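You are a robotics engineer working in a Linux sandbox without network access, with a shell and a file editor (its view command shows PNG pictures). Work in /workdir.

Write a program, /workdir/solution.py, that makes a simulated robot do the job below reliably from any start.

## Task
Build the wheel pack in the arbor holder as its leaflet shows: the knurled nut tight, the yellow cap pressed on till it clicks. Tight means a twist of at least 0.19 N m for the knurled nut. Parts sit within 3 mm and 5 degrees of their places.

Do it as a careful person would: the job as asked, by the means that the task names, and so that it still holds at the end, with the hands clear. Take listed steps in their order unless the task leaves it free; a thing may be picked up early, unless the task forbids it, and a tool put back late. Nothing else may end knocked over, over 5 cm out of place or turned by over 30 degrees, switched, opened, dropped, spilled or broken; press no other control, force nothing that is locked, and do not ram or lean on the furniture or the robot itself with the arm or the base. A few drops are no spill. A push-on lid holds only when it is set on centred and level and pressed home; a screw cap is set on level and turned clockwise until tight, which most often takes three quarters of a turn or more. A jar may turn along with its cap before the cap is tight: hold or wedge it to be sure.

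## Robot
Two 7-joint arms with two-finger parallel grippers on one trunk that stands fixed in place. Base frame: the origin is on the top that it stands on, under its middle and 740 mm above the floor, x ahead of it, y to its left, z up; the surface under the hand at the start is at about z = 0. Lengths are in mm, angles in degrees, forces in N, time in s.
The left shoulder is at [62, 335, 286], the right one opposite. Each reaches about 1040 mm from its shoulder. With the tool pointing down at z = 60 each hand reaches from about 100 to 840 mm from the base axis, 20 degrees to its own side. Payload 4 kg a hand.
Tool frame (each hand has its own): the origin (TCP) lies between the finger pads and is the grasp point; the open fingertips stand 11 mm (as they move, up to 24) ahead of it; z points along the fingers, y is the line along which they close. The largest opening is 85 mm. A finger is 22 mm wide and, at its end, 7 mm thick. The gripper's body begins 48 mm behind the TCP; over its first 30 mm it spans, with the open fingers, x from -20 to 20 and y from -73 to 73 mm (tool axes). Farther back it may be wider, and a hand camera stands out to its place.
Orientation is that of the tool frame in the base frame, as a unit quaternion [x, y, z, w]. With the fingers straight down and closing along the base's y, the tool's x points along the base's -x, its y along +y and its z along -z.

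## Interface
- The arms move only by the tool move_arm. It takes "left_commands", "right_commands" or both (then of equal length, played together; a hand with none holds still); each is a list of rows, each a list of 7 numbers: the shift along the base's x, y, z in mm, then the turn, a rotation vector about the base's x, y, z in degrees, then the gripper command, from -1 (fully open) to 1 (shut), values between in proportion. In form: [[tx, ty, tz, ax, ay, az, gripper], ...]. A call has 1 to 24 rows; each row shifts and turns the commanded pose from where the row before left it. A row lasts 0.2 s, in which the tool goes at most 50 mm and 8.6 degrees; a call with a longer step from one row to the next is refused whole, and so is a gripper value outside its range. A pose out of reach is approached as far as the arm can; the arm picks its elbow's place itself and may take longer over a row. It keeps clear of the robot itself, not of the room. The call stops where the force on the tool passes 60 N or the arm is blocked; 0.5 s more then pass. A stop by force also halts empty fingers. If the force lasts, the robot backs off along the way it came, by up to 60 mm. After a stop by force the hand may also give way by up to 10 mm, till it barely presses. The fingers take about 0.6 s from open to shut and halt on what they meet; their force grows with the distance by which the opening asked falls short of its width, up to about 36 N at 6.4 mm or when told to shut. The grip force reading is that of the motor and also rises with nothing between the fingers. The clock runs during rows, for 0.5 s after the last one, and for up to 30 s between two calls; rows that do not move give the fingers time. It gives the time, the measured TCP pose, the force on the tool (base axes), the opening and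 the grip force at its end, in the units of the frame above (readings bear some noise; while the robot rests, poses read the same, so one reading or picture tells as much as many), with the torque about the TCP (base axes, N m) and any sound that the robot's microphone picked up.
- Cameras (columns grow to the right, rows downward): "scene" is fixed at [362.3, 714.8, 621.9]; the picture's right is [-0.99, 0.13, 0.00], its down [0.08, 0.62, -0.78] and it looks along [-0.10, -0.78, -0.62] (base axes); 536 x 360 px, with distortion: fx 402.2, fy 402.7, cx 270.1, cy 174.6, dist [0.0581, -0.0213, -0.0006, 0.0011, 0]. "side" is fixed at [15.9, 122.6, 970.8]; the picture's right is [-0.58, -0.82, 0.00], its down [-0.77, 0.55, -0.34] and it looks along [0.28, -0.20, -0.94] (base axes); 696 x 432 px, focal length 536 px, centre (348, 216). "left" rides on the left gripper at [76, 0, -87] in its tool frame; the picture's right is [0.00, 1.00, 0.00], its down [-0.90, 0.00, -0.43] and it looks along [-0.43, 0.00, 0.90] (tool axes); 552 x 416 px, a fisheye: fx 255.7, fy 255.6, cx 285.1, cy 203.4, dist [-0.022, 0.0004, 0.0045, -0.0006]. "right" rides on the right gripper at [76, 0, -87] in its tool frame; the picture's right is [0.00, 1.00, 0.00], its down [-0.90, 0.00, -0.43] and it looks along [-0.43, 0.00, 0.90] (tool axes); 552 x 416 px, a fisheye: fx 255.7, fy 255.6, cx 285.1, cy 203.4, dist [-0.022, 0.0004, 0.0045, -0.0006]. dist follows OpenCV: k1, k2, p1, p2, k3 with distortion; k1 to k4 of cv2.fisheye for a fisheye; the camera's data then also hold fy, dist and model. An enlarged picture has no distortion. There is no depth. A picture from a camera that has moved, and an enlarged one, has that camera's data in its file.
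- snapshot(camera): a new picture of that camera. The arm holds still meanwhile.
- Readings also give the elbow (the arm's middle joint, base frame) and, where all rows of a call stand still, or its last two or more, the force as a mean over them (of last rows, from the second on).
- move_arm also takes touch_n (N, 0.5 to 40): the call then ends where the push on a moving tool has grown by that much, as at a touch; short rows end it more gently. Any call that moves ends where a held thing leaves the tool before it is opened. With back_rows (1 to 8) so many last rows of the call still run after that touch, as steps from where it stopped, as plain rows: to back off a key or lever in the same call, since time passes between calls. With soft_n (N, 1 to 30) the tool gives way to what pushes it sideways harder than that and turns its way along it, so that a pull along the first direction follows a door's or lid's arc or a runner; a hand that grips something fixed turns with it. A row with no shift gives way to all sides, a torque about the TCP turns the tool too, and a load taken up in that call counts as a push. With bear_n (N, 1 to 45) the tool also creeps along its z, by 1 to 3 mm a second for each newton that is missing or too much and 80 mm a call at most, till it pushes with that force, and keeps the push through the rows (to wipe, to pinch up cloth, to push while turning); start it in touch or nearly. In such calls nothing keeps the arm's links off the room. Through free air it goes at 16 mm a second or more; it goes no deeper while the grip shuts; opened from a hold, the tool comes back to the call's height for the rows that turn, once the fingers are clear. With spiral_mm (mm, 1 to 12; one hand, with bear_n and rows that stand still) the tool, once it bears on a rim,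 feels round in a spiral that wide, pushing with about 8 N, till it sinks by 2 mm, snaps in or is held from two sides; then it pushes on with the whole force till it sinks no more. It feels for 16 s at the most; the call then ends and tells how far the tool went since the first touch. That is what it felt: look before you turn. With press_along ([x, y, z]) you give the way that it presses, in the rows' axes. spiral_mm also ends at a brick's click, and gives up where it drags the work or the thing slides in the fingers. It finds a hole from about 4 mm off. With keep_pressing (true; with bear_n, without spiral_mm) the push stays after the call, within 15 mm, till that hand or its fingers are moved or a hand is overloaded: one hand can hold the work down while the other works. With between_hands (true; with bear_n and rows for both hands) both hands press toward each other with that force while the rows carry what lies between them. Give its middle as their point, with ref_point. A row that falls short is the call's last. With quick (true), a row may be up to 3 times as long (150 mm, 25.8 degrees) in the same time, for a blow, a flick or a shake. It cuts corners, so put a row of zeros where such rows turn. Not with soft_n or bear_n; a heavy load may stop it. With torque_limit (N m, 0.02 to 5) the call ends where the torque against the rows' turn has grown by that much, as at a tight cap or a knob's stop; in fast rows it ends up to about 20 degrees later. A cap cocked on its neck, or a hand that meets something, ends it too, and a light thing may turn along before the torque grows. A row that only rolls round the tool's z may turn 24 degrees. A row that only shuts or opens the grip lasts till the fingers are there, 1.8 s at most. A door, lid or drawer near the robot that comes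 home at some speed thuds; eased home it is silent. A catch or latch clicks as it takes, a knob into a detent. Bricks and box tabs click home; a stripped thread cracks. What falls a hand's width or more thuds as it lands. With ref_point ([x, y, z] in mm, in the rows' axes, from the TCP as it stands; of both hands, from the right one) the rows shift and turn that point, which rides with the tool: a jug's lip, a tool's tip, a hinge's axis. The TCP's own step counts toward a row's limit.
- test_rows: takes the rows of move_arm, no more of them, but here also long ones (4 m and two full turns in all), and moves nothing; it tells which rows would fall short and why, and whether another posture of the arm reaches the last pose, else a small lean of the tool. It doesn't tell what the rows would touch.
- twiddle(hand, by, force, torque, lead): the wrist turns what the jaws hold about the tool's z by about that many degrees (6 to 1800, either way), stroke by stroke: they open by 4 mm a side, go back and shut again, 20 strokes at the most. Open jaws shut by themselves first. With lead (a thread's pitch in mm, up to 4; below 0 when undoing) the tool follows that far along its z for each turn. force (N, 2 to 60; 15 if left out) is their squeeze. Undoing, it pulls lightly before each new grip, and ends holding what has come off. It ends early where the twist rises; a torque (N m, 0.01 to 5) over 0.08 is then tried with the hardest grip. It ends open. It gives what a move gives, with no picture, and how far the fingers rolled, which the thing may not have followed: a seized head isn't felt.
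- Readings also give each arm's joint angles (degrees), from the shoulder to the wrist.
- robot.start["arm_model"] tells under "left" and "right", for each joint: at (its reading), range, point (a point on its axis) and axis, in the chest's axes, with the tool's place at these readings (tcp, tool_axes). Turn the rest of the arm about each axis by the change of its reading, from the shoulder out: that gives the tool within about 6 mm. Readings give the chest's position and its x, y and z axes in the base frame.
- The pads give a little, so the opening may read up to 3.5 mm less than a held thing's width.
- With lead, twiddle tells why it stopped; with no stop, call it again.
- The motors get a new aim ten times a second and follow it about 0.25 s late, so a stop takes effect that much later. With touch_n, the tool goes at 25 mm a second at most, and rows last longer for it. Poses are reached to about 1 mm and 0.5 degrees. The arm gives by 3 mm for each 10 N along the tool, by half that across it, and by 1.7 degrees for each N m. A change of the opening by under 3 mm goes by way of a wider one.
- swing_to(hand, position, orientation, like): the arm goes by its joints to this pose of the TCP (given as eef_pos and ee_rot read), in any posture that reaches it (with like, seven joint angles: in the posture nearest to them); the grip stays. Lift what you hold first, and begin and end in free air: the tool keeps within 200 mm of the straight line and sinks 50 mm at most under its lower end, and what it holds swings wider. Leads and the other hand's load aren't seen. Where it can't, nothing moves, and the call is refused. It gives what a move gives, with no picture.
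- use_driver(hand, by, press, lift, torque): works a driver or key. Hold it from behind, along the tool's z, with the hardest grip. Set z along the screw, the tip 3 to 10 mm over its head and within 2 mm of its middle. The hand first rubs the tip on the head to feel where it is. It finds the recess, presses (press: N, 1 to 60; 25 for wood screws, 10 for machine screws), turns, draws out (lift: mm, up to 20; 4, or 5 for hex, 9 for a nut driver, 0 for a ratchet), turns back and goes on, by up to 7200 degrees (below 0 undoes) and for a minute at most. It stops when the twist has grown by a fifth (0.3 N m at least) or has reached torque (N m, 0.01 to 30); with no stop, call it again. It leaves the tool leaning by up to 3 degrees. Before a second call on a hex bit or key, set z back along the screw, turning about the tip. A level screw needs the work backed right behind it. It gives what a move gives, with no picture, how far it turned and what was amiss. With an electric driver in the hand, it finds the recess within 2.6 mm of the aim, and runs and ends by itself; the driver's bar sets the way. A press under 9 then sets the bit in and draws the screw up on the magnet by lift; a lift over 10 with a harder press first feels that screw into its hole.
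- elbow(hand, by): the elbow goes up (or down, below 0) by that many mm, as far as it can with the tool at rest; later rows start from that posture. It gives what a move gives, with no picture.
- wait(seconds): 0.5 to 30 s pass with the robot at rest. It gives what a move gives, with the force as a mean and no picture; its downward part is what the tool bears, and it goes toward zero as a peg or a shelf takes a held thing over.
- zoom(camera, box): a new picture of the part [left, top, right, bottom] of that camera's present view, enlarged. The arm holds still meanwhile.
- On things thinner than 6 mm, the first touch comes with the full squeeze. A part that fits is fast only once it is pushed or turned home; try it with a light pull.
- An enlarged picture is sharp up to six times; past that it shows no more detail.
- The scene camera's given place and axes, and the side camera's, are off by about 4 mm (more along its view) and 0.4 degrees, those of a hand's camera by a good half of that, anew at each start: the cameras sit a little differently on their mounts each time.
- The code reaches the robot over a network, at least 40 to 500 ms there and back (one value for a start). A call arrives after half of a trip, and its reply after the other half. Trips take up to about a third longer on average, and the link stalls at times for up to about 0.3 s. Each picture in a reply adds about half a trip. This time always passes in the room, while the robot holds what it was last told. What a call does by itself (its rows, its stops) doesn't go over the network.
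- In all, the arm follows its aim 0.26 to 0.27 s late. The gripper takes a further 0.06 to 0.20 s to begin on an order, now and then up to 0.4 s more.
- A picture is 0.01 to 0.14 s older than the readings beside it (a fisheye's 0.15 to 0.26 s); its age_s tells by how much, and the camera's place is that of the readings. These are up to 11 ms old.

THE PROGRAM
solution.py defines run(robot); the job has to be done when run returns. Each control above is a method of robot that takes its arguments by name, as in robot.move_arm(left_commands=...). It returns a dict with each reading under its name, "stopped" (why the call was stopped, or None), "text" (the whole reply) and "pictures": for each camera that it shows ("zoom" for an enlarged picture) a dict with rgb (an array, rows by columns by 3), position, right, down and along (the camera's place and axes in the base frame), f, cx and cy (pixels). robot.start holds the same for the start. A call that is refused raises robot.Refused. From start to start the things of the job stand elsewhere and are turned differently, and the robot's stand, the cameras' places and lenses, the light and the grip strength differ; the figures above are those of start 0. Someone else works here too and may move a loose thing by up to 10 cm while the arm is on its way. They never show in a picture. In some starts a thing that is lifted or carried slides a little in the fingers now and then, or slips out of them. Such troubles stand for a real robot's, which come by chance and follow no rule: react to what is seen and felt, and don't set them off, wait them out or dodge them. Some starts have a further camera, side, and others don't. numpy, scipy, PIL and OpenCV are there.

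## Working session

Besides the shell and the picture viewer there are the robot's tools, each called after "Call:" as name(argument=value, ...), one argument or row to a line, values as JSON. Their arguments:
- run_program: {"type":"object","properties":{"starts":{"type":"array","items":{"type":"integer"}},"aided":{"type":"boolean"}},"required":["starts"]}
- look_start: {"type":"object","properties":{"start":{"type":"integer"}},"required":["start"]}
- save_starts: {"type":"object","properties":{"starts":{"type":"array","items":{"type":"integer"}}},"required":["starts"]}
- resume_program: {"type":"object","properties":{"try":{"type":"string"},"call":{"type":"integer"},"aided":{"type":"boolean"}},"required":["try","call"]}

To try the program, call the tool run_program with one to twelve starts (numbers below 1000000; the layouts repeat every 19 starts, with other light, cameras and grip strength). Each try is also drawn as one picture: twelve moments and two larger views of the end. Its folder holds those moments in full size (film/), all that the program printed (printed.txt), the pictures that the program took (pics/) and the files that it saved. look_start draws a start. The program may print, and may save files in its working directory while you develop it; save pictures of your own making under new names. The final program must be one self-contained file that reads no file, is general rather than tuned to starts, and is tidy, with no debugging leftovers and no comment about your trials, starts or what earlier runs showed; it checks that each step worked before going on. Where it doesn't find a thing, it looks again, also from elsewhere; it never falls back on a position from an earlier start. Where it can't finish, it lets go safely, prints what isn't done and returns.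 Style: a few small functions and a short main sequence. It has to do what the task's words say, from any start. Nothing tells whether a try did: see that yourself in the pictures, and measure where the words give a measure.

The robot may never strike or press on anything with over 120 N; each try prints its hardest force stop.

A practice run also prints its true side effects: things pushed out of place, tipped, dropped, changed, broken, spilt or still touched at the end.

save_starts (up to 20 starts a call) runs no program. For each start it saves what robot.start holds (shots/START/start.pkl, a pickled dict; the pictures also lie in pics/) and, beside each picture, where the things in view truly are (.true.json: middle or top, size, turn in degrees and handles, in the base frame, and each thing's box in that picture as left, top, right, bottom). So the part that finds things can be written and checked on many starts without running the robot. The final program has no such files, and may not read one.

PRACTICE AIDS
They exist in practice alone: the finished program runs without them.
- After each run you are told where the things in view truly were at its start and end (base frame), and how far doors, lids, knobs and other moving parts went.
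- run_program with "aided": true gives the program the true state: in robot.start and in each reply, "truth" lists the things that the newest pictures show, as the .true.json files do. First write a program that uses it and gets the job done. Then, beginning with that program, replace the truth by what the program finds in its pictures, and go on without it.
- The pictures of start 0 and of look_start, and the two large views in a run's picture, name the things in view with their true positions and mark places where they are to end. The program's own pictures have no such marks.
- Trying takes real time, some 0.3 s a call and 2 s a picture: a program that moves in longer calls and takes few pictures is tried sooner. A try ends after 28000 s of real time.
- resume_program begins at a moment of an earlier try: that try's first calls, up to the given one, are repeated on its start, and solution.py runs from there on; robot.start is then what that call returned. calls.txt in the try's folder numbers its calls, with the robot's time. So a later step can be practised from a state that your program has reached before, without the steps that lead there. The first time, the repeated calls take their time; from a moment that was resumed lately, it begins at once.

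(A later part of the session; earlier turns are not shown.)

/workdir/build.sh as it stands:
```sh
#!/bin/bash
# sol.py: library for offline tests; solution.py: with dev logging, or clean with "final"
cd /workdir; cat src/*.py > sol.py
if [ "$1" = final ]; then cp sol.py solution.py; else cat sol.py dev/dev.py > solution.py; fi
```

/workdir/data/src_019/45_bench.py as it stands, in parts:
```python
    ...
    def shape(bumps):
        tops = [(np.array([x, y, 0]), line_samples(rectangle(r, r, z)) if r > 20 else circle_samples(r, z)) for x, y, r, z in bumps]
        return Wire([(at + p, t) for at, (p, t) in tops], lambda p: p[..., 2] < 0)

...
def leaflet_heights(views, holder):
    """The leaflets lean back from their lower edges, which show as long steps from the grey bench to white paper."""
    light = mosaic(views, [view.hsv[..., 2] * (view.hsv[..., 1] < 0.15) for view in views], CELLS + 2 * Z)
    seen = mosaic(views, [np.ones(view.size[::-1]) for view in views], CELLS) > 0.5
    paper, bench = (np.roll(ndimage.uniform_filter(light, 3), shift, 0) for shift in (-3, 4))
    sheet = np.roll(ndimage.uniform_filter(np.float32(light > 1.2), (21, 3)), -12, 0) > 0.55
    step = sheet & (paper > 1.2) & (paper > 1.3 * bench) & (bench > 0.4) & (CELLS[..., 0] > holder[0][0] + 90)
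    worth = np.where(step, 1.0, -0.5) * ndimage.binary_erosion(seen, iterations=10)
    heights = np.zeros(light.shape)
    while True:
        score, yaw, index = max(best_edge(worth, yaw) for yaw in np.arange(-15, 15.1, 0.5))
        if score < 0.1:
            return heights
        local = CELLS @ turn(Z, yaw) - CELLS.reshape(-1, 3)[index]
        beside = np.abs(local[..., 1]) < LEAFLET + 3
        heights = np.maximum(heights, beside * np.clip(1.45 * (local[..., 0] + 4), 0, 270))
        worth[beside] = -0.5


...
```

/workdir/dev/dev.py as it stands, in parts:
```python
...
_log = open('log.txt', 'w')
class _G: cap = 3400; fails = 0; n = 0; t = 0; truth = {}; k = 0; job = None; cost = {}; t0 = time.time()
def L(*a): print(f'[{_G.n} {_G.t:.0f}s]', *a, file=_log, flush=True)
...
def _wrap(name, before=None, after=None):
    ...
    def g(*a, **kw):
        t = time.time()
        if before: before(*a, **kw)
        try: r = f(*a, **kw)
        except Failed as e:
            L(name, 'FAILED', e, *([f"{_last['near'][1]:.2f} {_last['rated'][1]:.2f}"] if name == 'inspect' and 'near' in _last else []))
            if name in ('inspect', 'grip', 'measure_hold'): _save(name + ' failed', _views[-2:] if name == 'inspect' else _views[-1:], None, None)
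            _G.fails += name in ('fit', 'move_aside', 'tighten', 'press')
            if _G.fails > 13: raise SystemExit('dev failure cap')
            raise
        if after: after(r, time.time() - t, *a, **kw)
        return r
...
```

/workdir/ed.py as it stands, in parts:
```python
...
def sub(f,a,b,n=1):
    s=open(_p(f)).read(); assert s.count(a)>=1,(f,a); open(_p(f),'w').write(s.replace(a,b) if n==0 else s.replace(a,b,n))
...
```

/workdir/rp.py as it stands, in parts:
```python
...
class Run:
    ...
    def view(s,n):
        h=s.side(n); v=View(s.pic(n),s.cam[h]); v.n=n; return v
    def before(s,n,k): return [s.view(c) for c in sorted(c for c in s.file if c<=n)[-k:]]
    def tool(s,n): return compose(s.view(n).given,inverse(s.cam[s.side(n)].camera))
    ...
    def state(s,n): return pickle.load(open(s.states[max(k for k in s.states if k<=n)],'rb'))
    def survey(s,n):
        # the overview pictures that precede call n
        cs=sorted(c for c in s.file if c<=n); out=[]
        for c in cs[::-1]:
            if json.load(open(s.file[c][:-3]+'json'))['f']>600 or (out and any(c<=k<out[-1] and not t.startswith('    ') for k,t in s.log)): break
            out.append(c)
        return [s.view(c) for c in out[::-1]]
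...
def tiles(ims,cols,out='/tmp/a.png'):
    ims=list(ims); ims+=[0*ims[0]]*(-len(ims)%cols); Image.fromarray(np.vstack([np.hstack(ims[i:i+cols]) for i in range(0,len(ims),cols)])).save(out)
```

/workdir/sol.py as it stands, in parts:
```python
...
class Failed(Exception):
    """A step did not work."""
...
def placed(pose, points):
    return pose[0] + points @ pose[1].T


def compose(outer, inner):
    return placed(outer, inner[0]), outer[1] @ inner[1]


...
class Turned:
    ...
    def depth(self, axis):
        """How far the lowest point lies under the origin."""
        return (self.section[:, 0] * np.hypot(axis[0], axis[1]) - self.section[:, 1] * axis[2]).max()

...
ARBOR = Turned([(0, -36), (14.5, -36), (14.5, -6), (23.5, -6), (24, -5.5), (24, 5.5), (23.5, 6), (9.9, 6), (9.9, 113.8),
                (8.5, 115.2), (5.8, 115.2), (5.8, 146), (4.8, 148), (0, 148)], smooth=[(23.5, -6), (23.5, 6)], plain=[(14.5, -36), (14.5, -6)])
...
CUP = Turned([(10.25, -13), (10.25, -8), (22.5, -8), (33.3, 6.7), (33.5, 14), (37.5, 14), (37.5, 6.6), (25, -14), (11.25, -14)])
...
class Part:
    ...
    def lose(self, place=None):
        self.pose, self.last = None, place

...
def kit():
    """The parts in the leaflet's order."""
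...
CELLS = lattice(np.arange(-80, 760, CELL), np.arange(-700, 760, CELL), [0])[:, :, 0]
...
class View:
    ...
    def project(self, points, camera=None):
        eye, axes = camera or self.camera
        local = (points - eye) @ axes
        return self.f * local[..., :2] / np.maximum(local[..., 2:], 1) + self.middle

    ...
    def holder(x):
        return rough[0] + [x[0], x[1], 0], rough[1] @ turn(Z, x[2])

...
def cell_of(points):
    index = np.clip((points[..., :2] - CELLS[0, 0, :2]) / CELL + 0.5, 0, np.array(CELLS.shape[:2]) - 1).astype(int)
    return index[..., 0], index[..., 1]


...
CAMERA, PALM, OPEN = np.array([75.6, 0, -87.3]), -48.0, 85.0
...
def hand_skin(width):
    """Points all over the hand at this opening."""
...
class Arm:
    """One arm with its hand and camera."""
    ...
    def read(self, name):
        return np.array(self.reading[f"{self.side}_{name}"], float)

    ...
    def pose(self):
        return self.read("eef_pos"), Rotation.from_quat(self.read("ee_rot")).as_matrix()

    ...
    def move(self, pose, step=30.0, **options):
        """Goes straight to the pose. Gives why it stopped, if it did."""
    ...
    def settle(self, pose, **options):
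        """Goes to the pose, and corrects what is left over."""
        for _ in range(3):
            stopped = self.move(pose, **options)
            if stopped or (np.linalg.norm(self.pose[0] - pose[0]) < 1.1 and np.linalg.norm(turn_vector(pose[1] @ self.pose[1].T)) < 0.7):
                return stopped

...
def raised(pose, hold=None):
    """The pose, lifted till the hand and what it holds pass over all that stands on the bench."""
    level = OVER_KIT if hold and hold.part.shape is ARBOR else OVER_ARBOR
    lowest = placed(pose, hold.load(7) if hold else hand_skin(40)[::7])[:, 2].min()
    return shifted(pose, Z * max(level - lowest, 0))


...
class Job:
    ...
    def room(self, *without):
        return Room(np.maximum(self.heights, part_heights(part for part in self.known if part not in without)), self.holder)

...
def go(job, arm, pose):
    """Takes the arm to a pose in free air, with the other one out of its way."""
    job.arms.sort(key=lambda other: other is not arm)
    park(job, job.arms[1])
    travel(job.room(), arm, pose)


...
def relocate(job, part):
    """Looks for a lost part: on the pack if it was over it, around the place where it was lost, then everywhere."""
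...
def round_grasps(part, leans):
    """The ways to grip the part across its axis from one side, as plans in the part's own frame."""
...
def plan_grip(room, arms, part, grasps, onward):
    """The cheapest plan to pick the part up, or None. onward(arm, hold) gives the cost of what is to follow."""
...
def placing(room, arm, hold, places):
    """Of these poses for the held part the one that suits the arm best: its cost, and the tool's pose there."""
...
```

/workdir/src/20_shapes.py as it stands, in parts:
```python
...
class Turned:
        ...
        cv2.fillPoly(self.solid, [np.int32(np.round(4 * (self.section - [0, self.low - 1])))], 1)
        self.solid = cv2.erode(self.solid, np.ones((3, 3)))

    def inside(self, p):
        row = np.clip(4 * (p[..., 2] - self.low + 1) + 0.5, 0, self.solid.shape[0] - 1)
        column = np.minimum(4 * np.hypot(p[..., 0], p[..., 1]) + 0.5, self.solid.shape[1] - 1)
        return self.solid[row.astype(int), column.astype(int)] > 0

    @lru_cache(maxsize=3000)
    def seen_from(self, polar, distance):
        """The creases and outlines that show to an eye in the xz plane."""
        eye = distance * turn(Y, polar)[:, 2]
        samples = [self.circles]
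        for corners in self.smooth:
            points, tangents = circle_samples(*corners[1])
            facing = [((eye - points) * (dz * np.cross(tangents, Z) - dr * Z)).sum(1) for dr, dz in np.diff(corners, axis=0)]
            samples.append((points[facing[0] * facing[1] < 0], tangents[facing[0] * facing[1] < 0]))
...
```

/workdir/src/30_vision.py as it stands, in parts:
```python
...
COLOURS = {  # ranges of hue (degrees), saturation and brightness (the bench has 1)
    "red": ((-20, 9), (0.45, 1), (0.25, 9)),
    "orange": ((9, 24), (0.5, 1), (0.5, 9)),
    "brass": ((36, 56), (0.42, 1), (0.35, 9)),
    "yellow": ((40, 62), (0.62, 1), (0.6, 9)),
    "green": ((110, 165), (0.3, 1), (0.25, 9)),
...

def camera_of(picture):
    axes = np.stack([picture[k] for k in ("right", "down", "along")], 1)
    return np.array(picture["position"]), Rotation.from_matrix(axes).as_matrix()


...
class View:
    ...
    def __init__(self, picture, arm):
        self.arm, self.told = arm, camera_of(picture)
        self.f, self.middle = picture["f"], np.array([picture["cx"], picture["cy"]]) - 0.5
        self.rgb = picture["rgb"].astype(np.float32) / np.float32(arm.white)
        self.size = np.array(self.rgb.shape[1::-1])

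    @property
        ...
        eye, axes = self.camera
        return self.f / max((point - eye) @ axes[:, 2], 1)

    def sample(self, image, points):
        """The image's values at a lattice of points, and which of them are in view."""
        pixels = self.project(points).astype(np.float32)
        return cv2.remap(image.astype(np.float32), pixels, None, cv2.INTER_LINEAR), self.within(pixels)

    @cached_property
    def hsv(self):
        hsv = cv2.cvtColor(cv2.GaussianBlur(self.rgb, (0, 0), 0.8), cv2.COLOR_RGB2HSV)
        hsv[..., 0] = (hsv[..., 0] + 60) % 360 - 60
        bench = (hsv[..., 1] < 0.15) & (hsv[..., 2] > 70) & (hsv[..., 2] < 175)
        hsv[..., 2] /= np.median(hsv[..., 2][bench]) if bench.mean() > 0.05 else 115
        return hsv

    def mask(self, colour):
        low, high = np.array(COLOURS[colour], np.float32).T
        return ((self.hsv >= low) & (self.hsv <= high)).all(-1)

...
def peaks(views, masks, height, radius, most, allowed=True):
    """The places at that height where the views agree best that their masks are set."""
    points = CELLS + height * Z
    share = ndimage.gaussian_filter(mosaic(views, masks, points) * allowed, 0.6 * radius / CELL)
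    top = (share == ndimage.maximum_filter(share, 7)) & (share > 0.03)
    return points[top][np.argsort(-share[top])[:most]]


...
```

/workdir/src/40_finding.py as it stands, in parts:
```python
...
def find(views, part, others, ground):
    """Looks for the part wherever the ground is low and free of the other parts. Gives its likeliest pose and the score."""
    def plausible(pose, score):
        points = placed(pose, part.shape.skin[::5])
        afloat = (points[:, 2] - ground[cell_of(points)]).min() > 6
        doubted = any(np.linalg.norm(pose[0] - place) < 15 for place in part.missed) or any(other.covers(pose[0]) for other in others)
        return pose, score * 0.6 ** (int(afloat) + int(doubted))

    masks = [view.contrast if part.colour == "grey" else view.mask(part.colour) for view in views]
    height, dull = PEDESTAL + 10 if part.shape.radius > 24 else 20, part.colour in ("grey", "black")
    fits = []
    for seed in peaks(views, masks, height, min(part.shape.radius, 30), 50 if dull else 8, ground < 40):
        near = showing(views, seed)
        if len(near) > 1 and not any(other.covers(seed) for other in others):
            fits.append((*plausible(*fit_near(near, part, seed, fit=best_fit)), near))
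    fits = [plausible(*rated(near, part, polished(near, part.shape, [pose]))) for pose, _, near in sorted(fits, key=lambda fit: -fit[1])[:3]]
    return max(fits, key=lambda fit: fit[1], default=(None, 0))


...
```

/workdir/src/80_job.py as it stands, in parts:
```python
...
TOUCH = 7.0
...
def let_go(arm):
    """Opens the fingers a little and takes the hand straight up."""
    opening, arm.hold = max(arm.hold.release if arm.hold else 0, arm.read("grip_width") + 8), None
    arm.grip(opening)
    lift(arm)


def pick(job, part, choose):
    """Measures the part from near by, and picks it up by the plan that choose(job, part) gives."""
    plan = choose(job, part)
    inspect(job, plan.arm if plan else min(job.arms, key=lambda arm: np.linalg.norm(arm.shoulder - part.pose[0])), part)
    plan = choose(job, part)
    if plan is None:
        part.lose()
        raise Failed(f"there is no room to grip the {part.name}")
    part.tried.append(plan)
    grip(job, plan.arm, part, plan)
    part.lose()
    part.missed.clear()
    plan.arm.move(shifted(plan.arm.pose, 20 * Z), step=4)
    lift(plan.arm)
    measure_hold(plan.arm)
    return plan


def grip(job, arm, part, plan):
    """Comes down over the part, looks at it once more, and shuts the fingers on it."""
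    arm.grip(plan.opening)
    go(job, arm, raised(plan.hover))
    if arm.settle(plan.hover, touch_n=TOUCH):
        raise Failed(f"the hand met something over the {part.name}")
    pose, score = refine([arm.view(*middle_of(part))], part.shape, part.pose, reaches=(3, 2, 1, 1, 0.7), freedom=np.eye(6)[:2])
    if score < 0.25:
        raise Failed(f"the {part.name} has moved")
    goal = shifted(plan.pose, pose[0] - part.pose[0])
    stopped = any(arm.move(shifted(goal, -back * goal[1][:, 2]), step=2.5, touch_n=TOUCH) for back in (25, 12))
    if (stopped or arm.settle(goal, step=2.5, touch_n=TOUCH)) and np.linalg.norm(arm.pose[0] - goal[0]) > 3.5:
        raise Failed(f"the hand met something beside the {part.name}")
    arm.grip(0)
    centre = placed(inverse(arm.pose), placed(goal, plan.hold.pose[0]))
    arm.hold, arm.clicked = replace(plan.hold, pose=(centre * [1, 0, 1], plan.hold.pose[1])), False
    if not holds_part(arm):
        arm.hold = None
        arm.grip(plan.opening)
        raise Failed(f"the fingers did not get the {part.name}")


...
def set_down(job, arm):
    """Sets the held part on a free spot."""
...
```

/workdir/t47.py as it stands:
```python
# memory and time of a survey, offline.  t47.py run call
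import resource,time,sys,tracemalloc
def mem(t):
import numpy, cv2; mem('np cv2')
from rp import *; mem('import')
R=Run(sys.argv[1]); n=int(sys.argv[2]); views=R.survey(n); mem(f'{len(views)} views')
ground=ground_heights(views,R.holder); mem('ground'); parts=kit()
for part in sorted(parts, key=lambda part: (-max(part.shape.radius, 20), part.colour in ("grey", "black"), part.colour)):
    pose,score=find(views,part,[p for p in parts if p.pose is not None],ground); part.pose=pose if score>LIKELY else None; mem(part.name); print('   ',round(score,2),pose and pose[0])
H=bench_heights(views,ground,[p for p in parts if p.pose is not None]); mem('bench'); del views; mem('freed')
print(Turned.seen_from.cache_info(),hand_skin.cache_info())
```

```bash
cd /workdir && python - <<'E'
from ed import *
f='src/30_vision.py'
sub(f,'''def camera_of(picture):''','''def recent_property(method):
    """A property that is remembered for the last few views only, since it takes much memory."""
    return property(lru_cache(maxsize=6)(method))


def camera_of(picture):''')
sub(f,'''        self.rgb = picture["rgb"].astype(np.float32) / np.float32(arm.white)
        self.size = np.array(self.rgb.shape[1::-1])
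''','''        self.raw, self.size = picture["rgb"], np.array(picture["rgb"].shape[1::-1])

    @property
    def rgb(self):
        return self.raw / np.float32(self.arm.white)
''')
sub(f,'''    @cached_property
    def hsv(self):''','''    @recent_property
    def hsv(self):''')
sub(f,'''    @cached_property
    def edges(self):''','''    @recent_property
    def edges(self):''')
sub(f,'''        return ((self.hsv >= low) & (self.hsv <= high)).all(-1)''','''        return cv2.inRange(self.hsv, low, high) > 0''')
sub(f,'''np.array(COLOURS[colour], np.float32).T''','''zip(*COLOURS[colour])''')
sub('src/40_finding.py','''    for seed in peaks(views, masks, height, min(part.shape.radius, 30), 50 if dull else 8, ground < 40):
''','''    for seed in sorted(peaks(views, masks, height, min(part.shape.radius, 30), 50 if dull else 8, ground < 40), key=lambda seed: seed[1]):
''')
sub('src/45_bench.py','np.ones(view.size[::-1]) for','np.ones(view.size[::-1], bool) for')
E
./build.sh; export OMP_NUM_THREADS=1 OPENBLAS_NUM_THREADS=1; python t47.py 023_start47 $(grep -a -m1 'find ' runs/023_start47/log.txt | sed 's/\[\([0-9]*\).*/\1/'); python - <<'E'
from rp import *
import time
R=Run('023_start47'); v=R.survey(86)[3]; print(v.raw.dtype,v.rgb.dtype)
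for a in ('hsv','edges','contrast'):
    t=time.time(); getattr(v,a); print(a,time.time()-t)
E
```

```text
np cv2         rss 43 anon 16 peak 43 cpu 0
import         rss 104 anon 51 peak 110 cpu 0
18 views       rss 126 anon 72 peak 126 cpu 1
ground         rss 285 anon 228 peak 297 cpu 4
cup wheel      rss 287 anon 229 peak 297 cpu 19
    0.73 [ 383.5 -216.5   38.3]
wide wheel     rss 294 anon 236 peak 297 cpu 21
    0.71 [ 226.8 -249.9   30.5]
narrow wheel   rss 294 anon 236 peak 297 cpu 22
    0.73 [ 293.2 -166.8   28.6]
arbor          rss 305 anon 247 peak 305 cpu 41
    0.57 [409.9 288.   47.4]
blue spacer    rss 309 anon 250 peak 309 cpu 44
    0.63 [437.9 -45.7   7.8]
brass bush     rss 313 anon 255 peak 313 cpu 46
    0.69 [214.2 268.8  14.5]
red spacer     rss 313 anon 255 peak 313 cpu 47
    0.58 [419.8  30.3  16.4]
yellow cap     rss 317 anon 259 peak 317 cpu 49
    0.62 [266.6  49.9   8.9]
black spacer   rss 326 anon 268 peak 326 cpu 57
    0.64 [203.8  55.5  12.6]
knurled nut    rss 326 anon 268 peak 326 cpu 65
    0.7 [188.3 198.8   8.4]
bench          rss 326 anon 268 peak 326 cpu 66
freed          rss 326 anon 268 peak 326 cpu 66
CacheInfo(hits=132477, misses=1971, maxsize=3000, currsize=1971) CacheInfo(hits=0, misses=0, maxsize=100, currsize=0)
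uint8 float32
hsv 0.0073699951171875
edges 0.06563520431518555
contrast 0.004227876663208008
```

```bash
cd /workdir && sed -i 's/lru_cache(maxsize=6)(method)/lru_cache(maxsize=4)(method)/' src/30_vision.py && sed -i 's/@lru_cache(maxsize=3000)/@lru_cache(maxsize=700)/' src/20_shapes.py && ./build.sh; export OMP_NUM_THREADS=1 OPENBLAS_NUM_THREADS=1; python t47.py 023_start47 86 | tail -8; grep -a -A14 'the hand met something beside' runs/023_start38/log.txt | grep -av '     [lr] ' | cut -c1-200; ls runs/023_start38/fit_* | wc -l
```

```text
    0.62 [266.6  49.9   8.9]
black spacer   rss 276 anon 218 peak 276 cpu 70
    0.64 [203.8  55.5  12.6]
knurled nut    rss 276 anon 218 peak 276 cpu 80
    0.7 [188.3 198.8   8.4]
bench          rss 276 anon 218 peak 276 cpu 81
freed          rss 276 anon 218 peak 276 cpu 81
CacheInfo(hits=132477, misses=1971, maxsize=700, currsize=700) CacheInfo(hits=0, misses=0, maxsize=100, currsize=0)
[388 811s] grip FAILED the hand met something beside the red spacer
[388 811s] pick FAILED the hand met something beside the red spacer
[388 811s] fit FAILED the hand met something beside the red spacer
[389 815s] ===== fit red spacer real 1259s mem 516
[389 815s] plan red spacer right cost 1.6 lean 48 tcp [-10.9  -0.   18.8] open 44 z [  2.  28. -96.] x [ 7. 96. 28.] 1.0s
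[398 833s] inspect red spacer 0.81 0.81 [246.7 351.4  15.9] tilt 31.5 yaw 60.4 TRUE [247.0, 352.0, 16.0] 31 14.0
[398 833s] plan red spacer right cost 1.6 lean 48 tcp [-10.9  -0.   18.8] open 44 z [  5.  28. -96.] x [ 9. 95. 28.] 2.6s
59
```

```bash
cd /workdir && python - <<'E'
from rp import *
R=Run('023_start38'); print(R.file is None, len(R.file or []))
st=R.state(380); H=st['heights'].astype(float); p=kit()[5]; p.pose=st['parts'][5][0]
v=R.before(386,1)[0]; im=np.uint8(np.clip(v.rgb*1.3,0,255)).copy()
pts=CELLS[(H>0)&(np.linalg.norm(CELLS-p.pose[0],axis=-1)<70)]; 
for q,h in zip(v.project(pts+H[cell_of(pts)][:,None]*Z),H[cell_of(pts)]): cv2.circle(im,(int(q[0]),int(q[1])),2,(255,255,0) if h<13 else (255,0,255),-1)
t=R.tool(v.n); t=(np.array([246.4,346.8,35.1]),t[1]); s=placed(t,hand_skin(44)); s=s[s[:,2]<17]; print(s[:,2].min())
for q in v.project(s): cv2.circle(im,(int(q[0]),int(q[1])),3,(0,255,255),-1)
w=R.before(379,1)[0]; im2=np.uint8(np.clip(w.rgb*1.3,0,255)).copy()
for q,h in zip(w.project(pts+H[cell_of(pts)][:,None]*Z),H[cell_of(pts)]): cv2.circle(im2,(int(q[0]),int(q[1])),2,(255,255,0) if h<13 else (255,0,255),-1)
for q in w.project(s): cv2.circle(im2,(int(q[0]),int(q[1])),3,(0,255,255),-1)
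tiles([im,im2],2)
E
```

```text
Traceback (most recent call last):
  File "<stdin>", line 2, in <module>
  File "/workdir/rp.py", line 12, in __init__
    calls=[int(l.split()[0]) for l in open(d+'/calls.txt') if l.split()[-1]=='zoom']
                                      ~~~~^^^^^^^^^^^^^^^^
FileNotFoundError: [Errno 2] No such file or directory: '/workdir/runs/023_start38/calls.txt'
```

View /tmp/a.png

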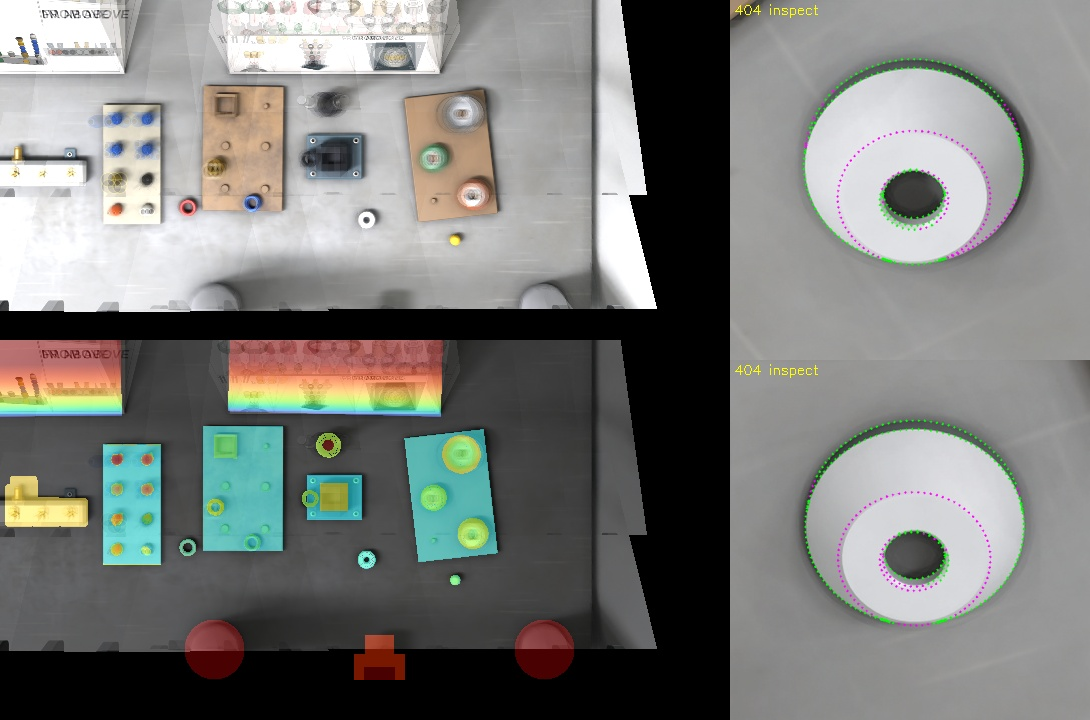

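```bash
cd /workdir && ls runs/023_start38/map*; grep -a 'inspect\|gripped\|\] hold\|seat\|failed\|FAILED' runs/023_start38/log.txt | grep -an 'red spacer' | cut -c1-120; python - <<'E'
from PIL import Image
import glob
d='runs/023_start38/'; a=Image.open(sorted(glob.glob(d+'map*'))[-1])
fs=sorted(glob.glob(d+'fit_*.jpg'))
o=Image.new('RGB',(730+720,1080)); o.paste(a,(0,0))
for k,f in enumerate(fs[39:45]): o.paste(Image.open(f),(730+360*(k%2),360*(k//2)))
o.save('/tmp/a.png')
E
```

```text
runs/023_start38/map_88.jpg
32:[379 785s] inspect red spacer 0.82 0.12 [246.9 351.2  16.4] tilt 31.6 yaw 30.1 TRUE [247.0, 352.0, 16.0] 31 14.0
33:[388 811s] grip FAILED the hand met something beside the red spacer
34:[388 811s] pick FAILED the hand met something beside the red spacer
35:[388 811s] fit FAILED the hand met something beside the red spacer
36:[398 833s] inspect red spacer 0.81 0.81 [246.7 351.4  15.9] tilt 31.5 yaw 60.4 TRUE [247.0, 352.0, 16.0] 31 14.0
```

View /tmp/a.png

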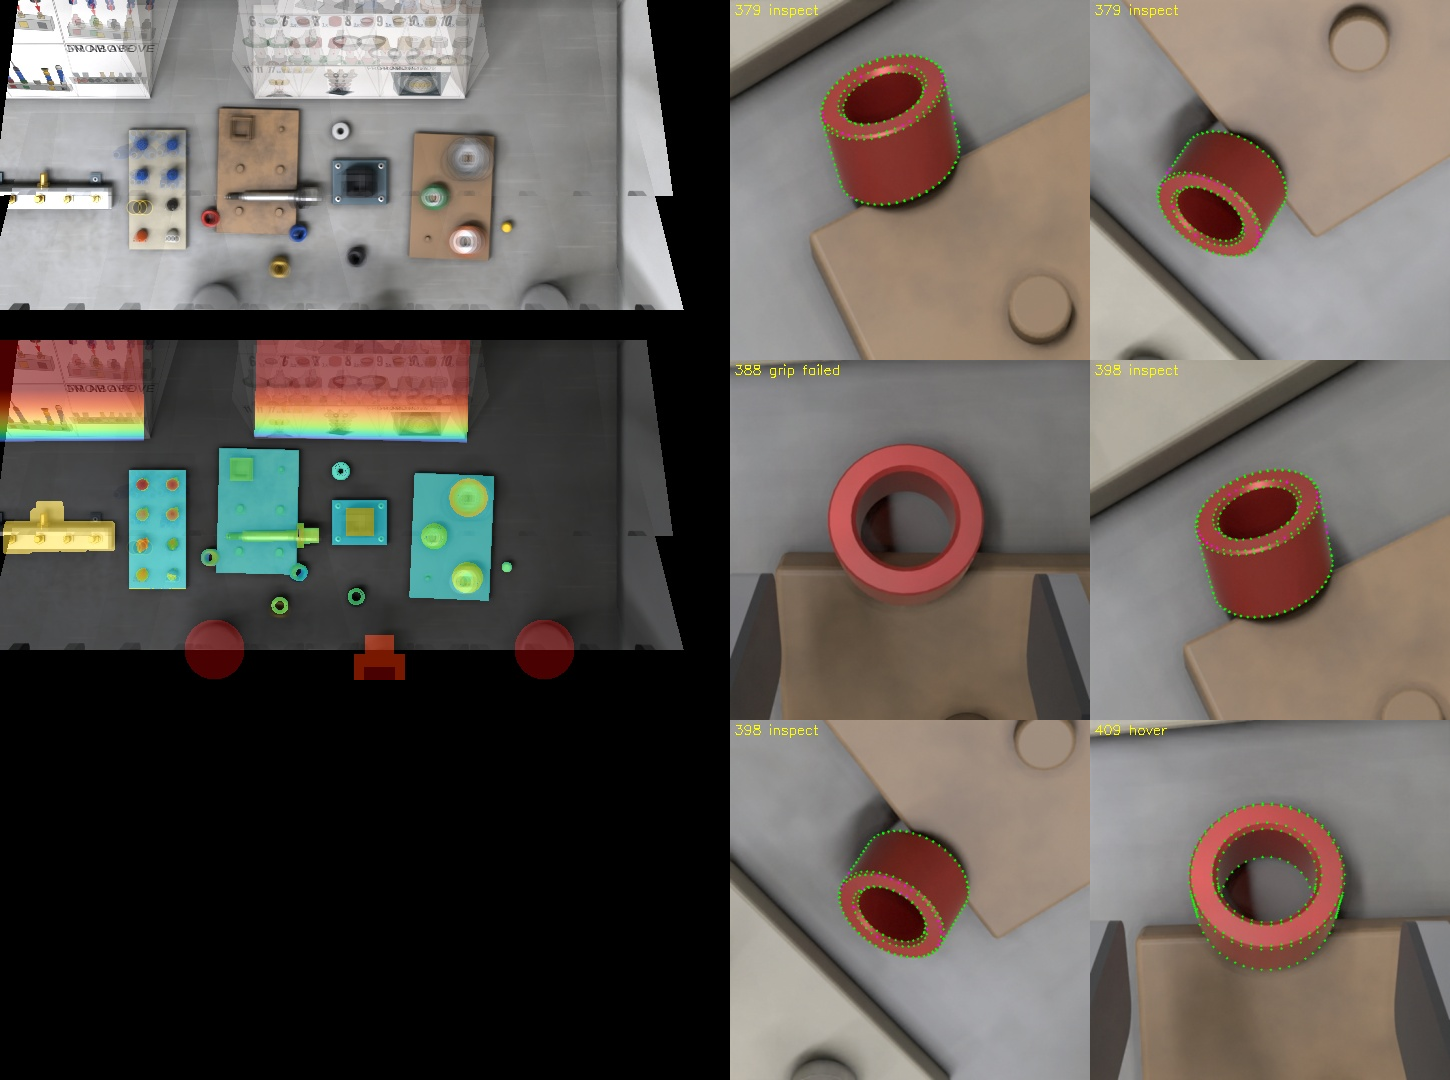

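```bash
cd /workdir && python - <<'E'
from ed import *
f='src/80_job.py'
sub(f,'''    if arm.settle(plan.hover, touch_n=TOUCH):
        raise''','''    if arm.settle(plan.hover, touch_n=TOUCH):
        part.lose()
        raise''')
sub(f,'''> 3.5:
        raise Failed(f"the hand met something beside''','''> 3.5:
        part.lose()
        raise Failed(f"the hand met something beside''')
sub('dev/dev.py','class _G: cap = 3400;','class _G: cap = 4200; most = 13;')
sub('dev/dev.py','_G.fails > 13','_G.fails > _G.most')
E
cat > dev/chaos.py <<'E'
# practice-only stress: drop each part once (chaos), or overturn the cup and lay the narrow wheel flat
_S = int(os.getcwd().split('start')[-1]); _rng = np.random.default_rng(_S); _G.cap = 6000; _G.most = 36
if _S in CUPS:
    _mr, _done = make_room, []
    def _dumping(room, arm, hold):
        own = hold.pose[1]; upright = np.degrees(np.arctan2(own[0, 2], -own[2, 2]))
        turns = [tool(a, upright - 128 * np.sign(upright)) @ own for a in range(0, 360, 30)]
        return placing(room, arm, hold, [(s + Z * (CUP.depth(a[:, 2]) + 8), a) for s in room.free_spots for a in turns])
    def make_room(job):
        if not _done:
            _done.append(1); cup, nw = job.parts[6], job.parts[4]
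            with suppress(Failed):
                arm = pick(job, cup, lambda job, p: plan_grip(job.room(p), job.arms, p, round_grasps(p, (56, 70, -60, -75)), lambda a, h: _dumping(job.room(p), a, h)[0])).arm
                low = _dumping(job.room(), arm, arm.hold)[1]; go(job, arm, raised(low, arm.hold)); arm.move(low, touch_n=TOUCH); cup.lose(arm.pose[0]); arm.grip(OPEN); let_go(arm); L('TWIST cup dumped')
                relocate(job, cup)
                set_down(job, pick(job, nw, grip_to_move).arm); L('TWIST narrow wheel laid flat')
        _mr(job)
else:
    _call, _dropped = Arm.call, set()
    def _chaos(s, control, **kw):
        h = s.hold
        if h and h.part.name not in _dropped and s.read('grip_width') > 5 and control in ('move_arm', 'swing_to', 'wait') and compose(s.pose, h.pose)[0][2] > 45 and _rng.random() < 0.22:
            _dropped.add(h.part.name); L('TWIST drop', h.part.name, compose(s.pose, h.pose)[0])
            _call(s, 'move_arm', **{f'{s.side}_commands': [[0] * 6 + [float(np.clip(1 - 2 * (h.width + 14) / OPEN, -1, 1))]] * 5})
            if np.linalg.norm((compose(s.pose, h.pose)[0] - s.holder[0])[:2]) > 30 or compose(s.pose, h.pose)[0][2] > 215 and h.part.shape is not ARBOR: _call(s, 'move_arm', **{f'{s.side}_commands': [[0] * 6 + [1]] * 3})
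        return _call(s, control, **kw)
    Arm.call = _chaos
E
(echo 'CUPS=(57,58,59)'; cat dev/chaos.py) > dev/patch.py; ./build.sh
```

```text
(no output)
```

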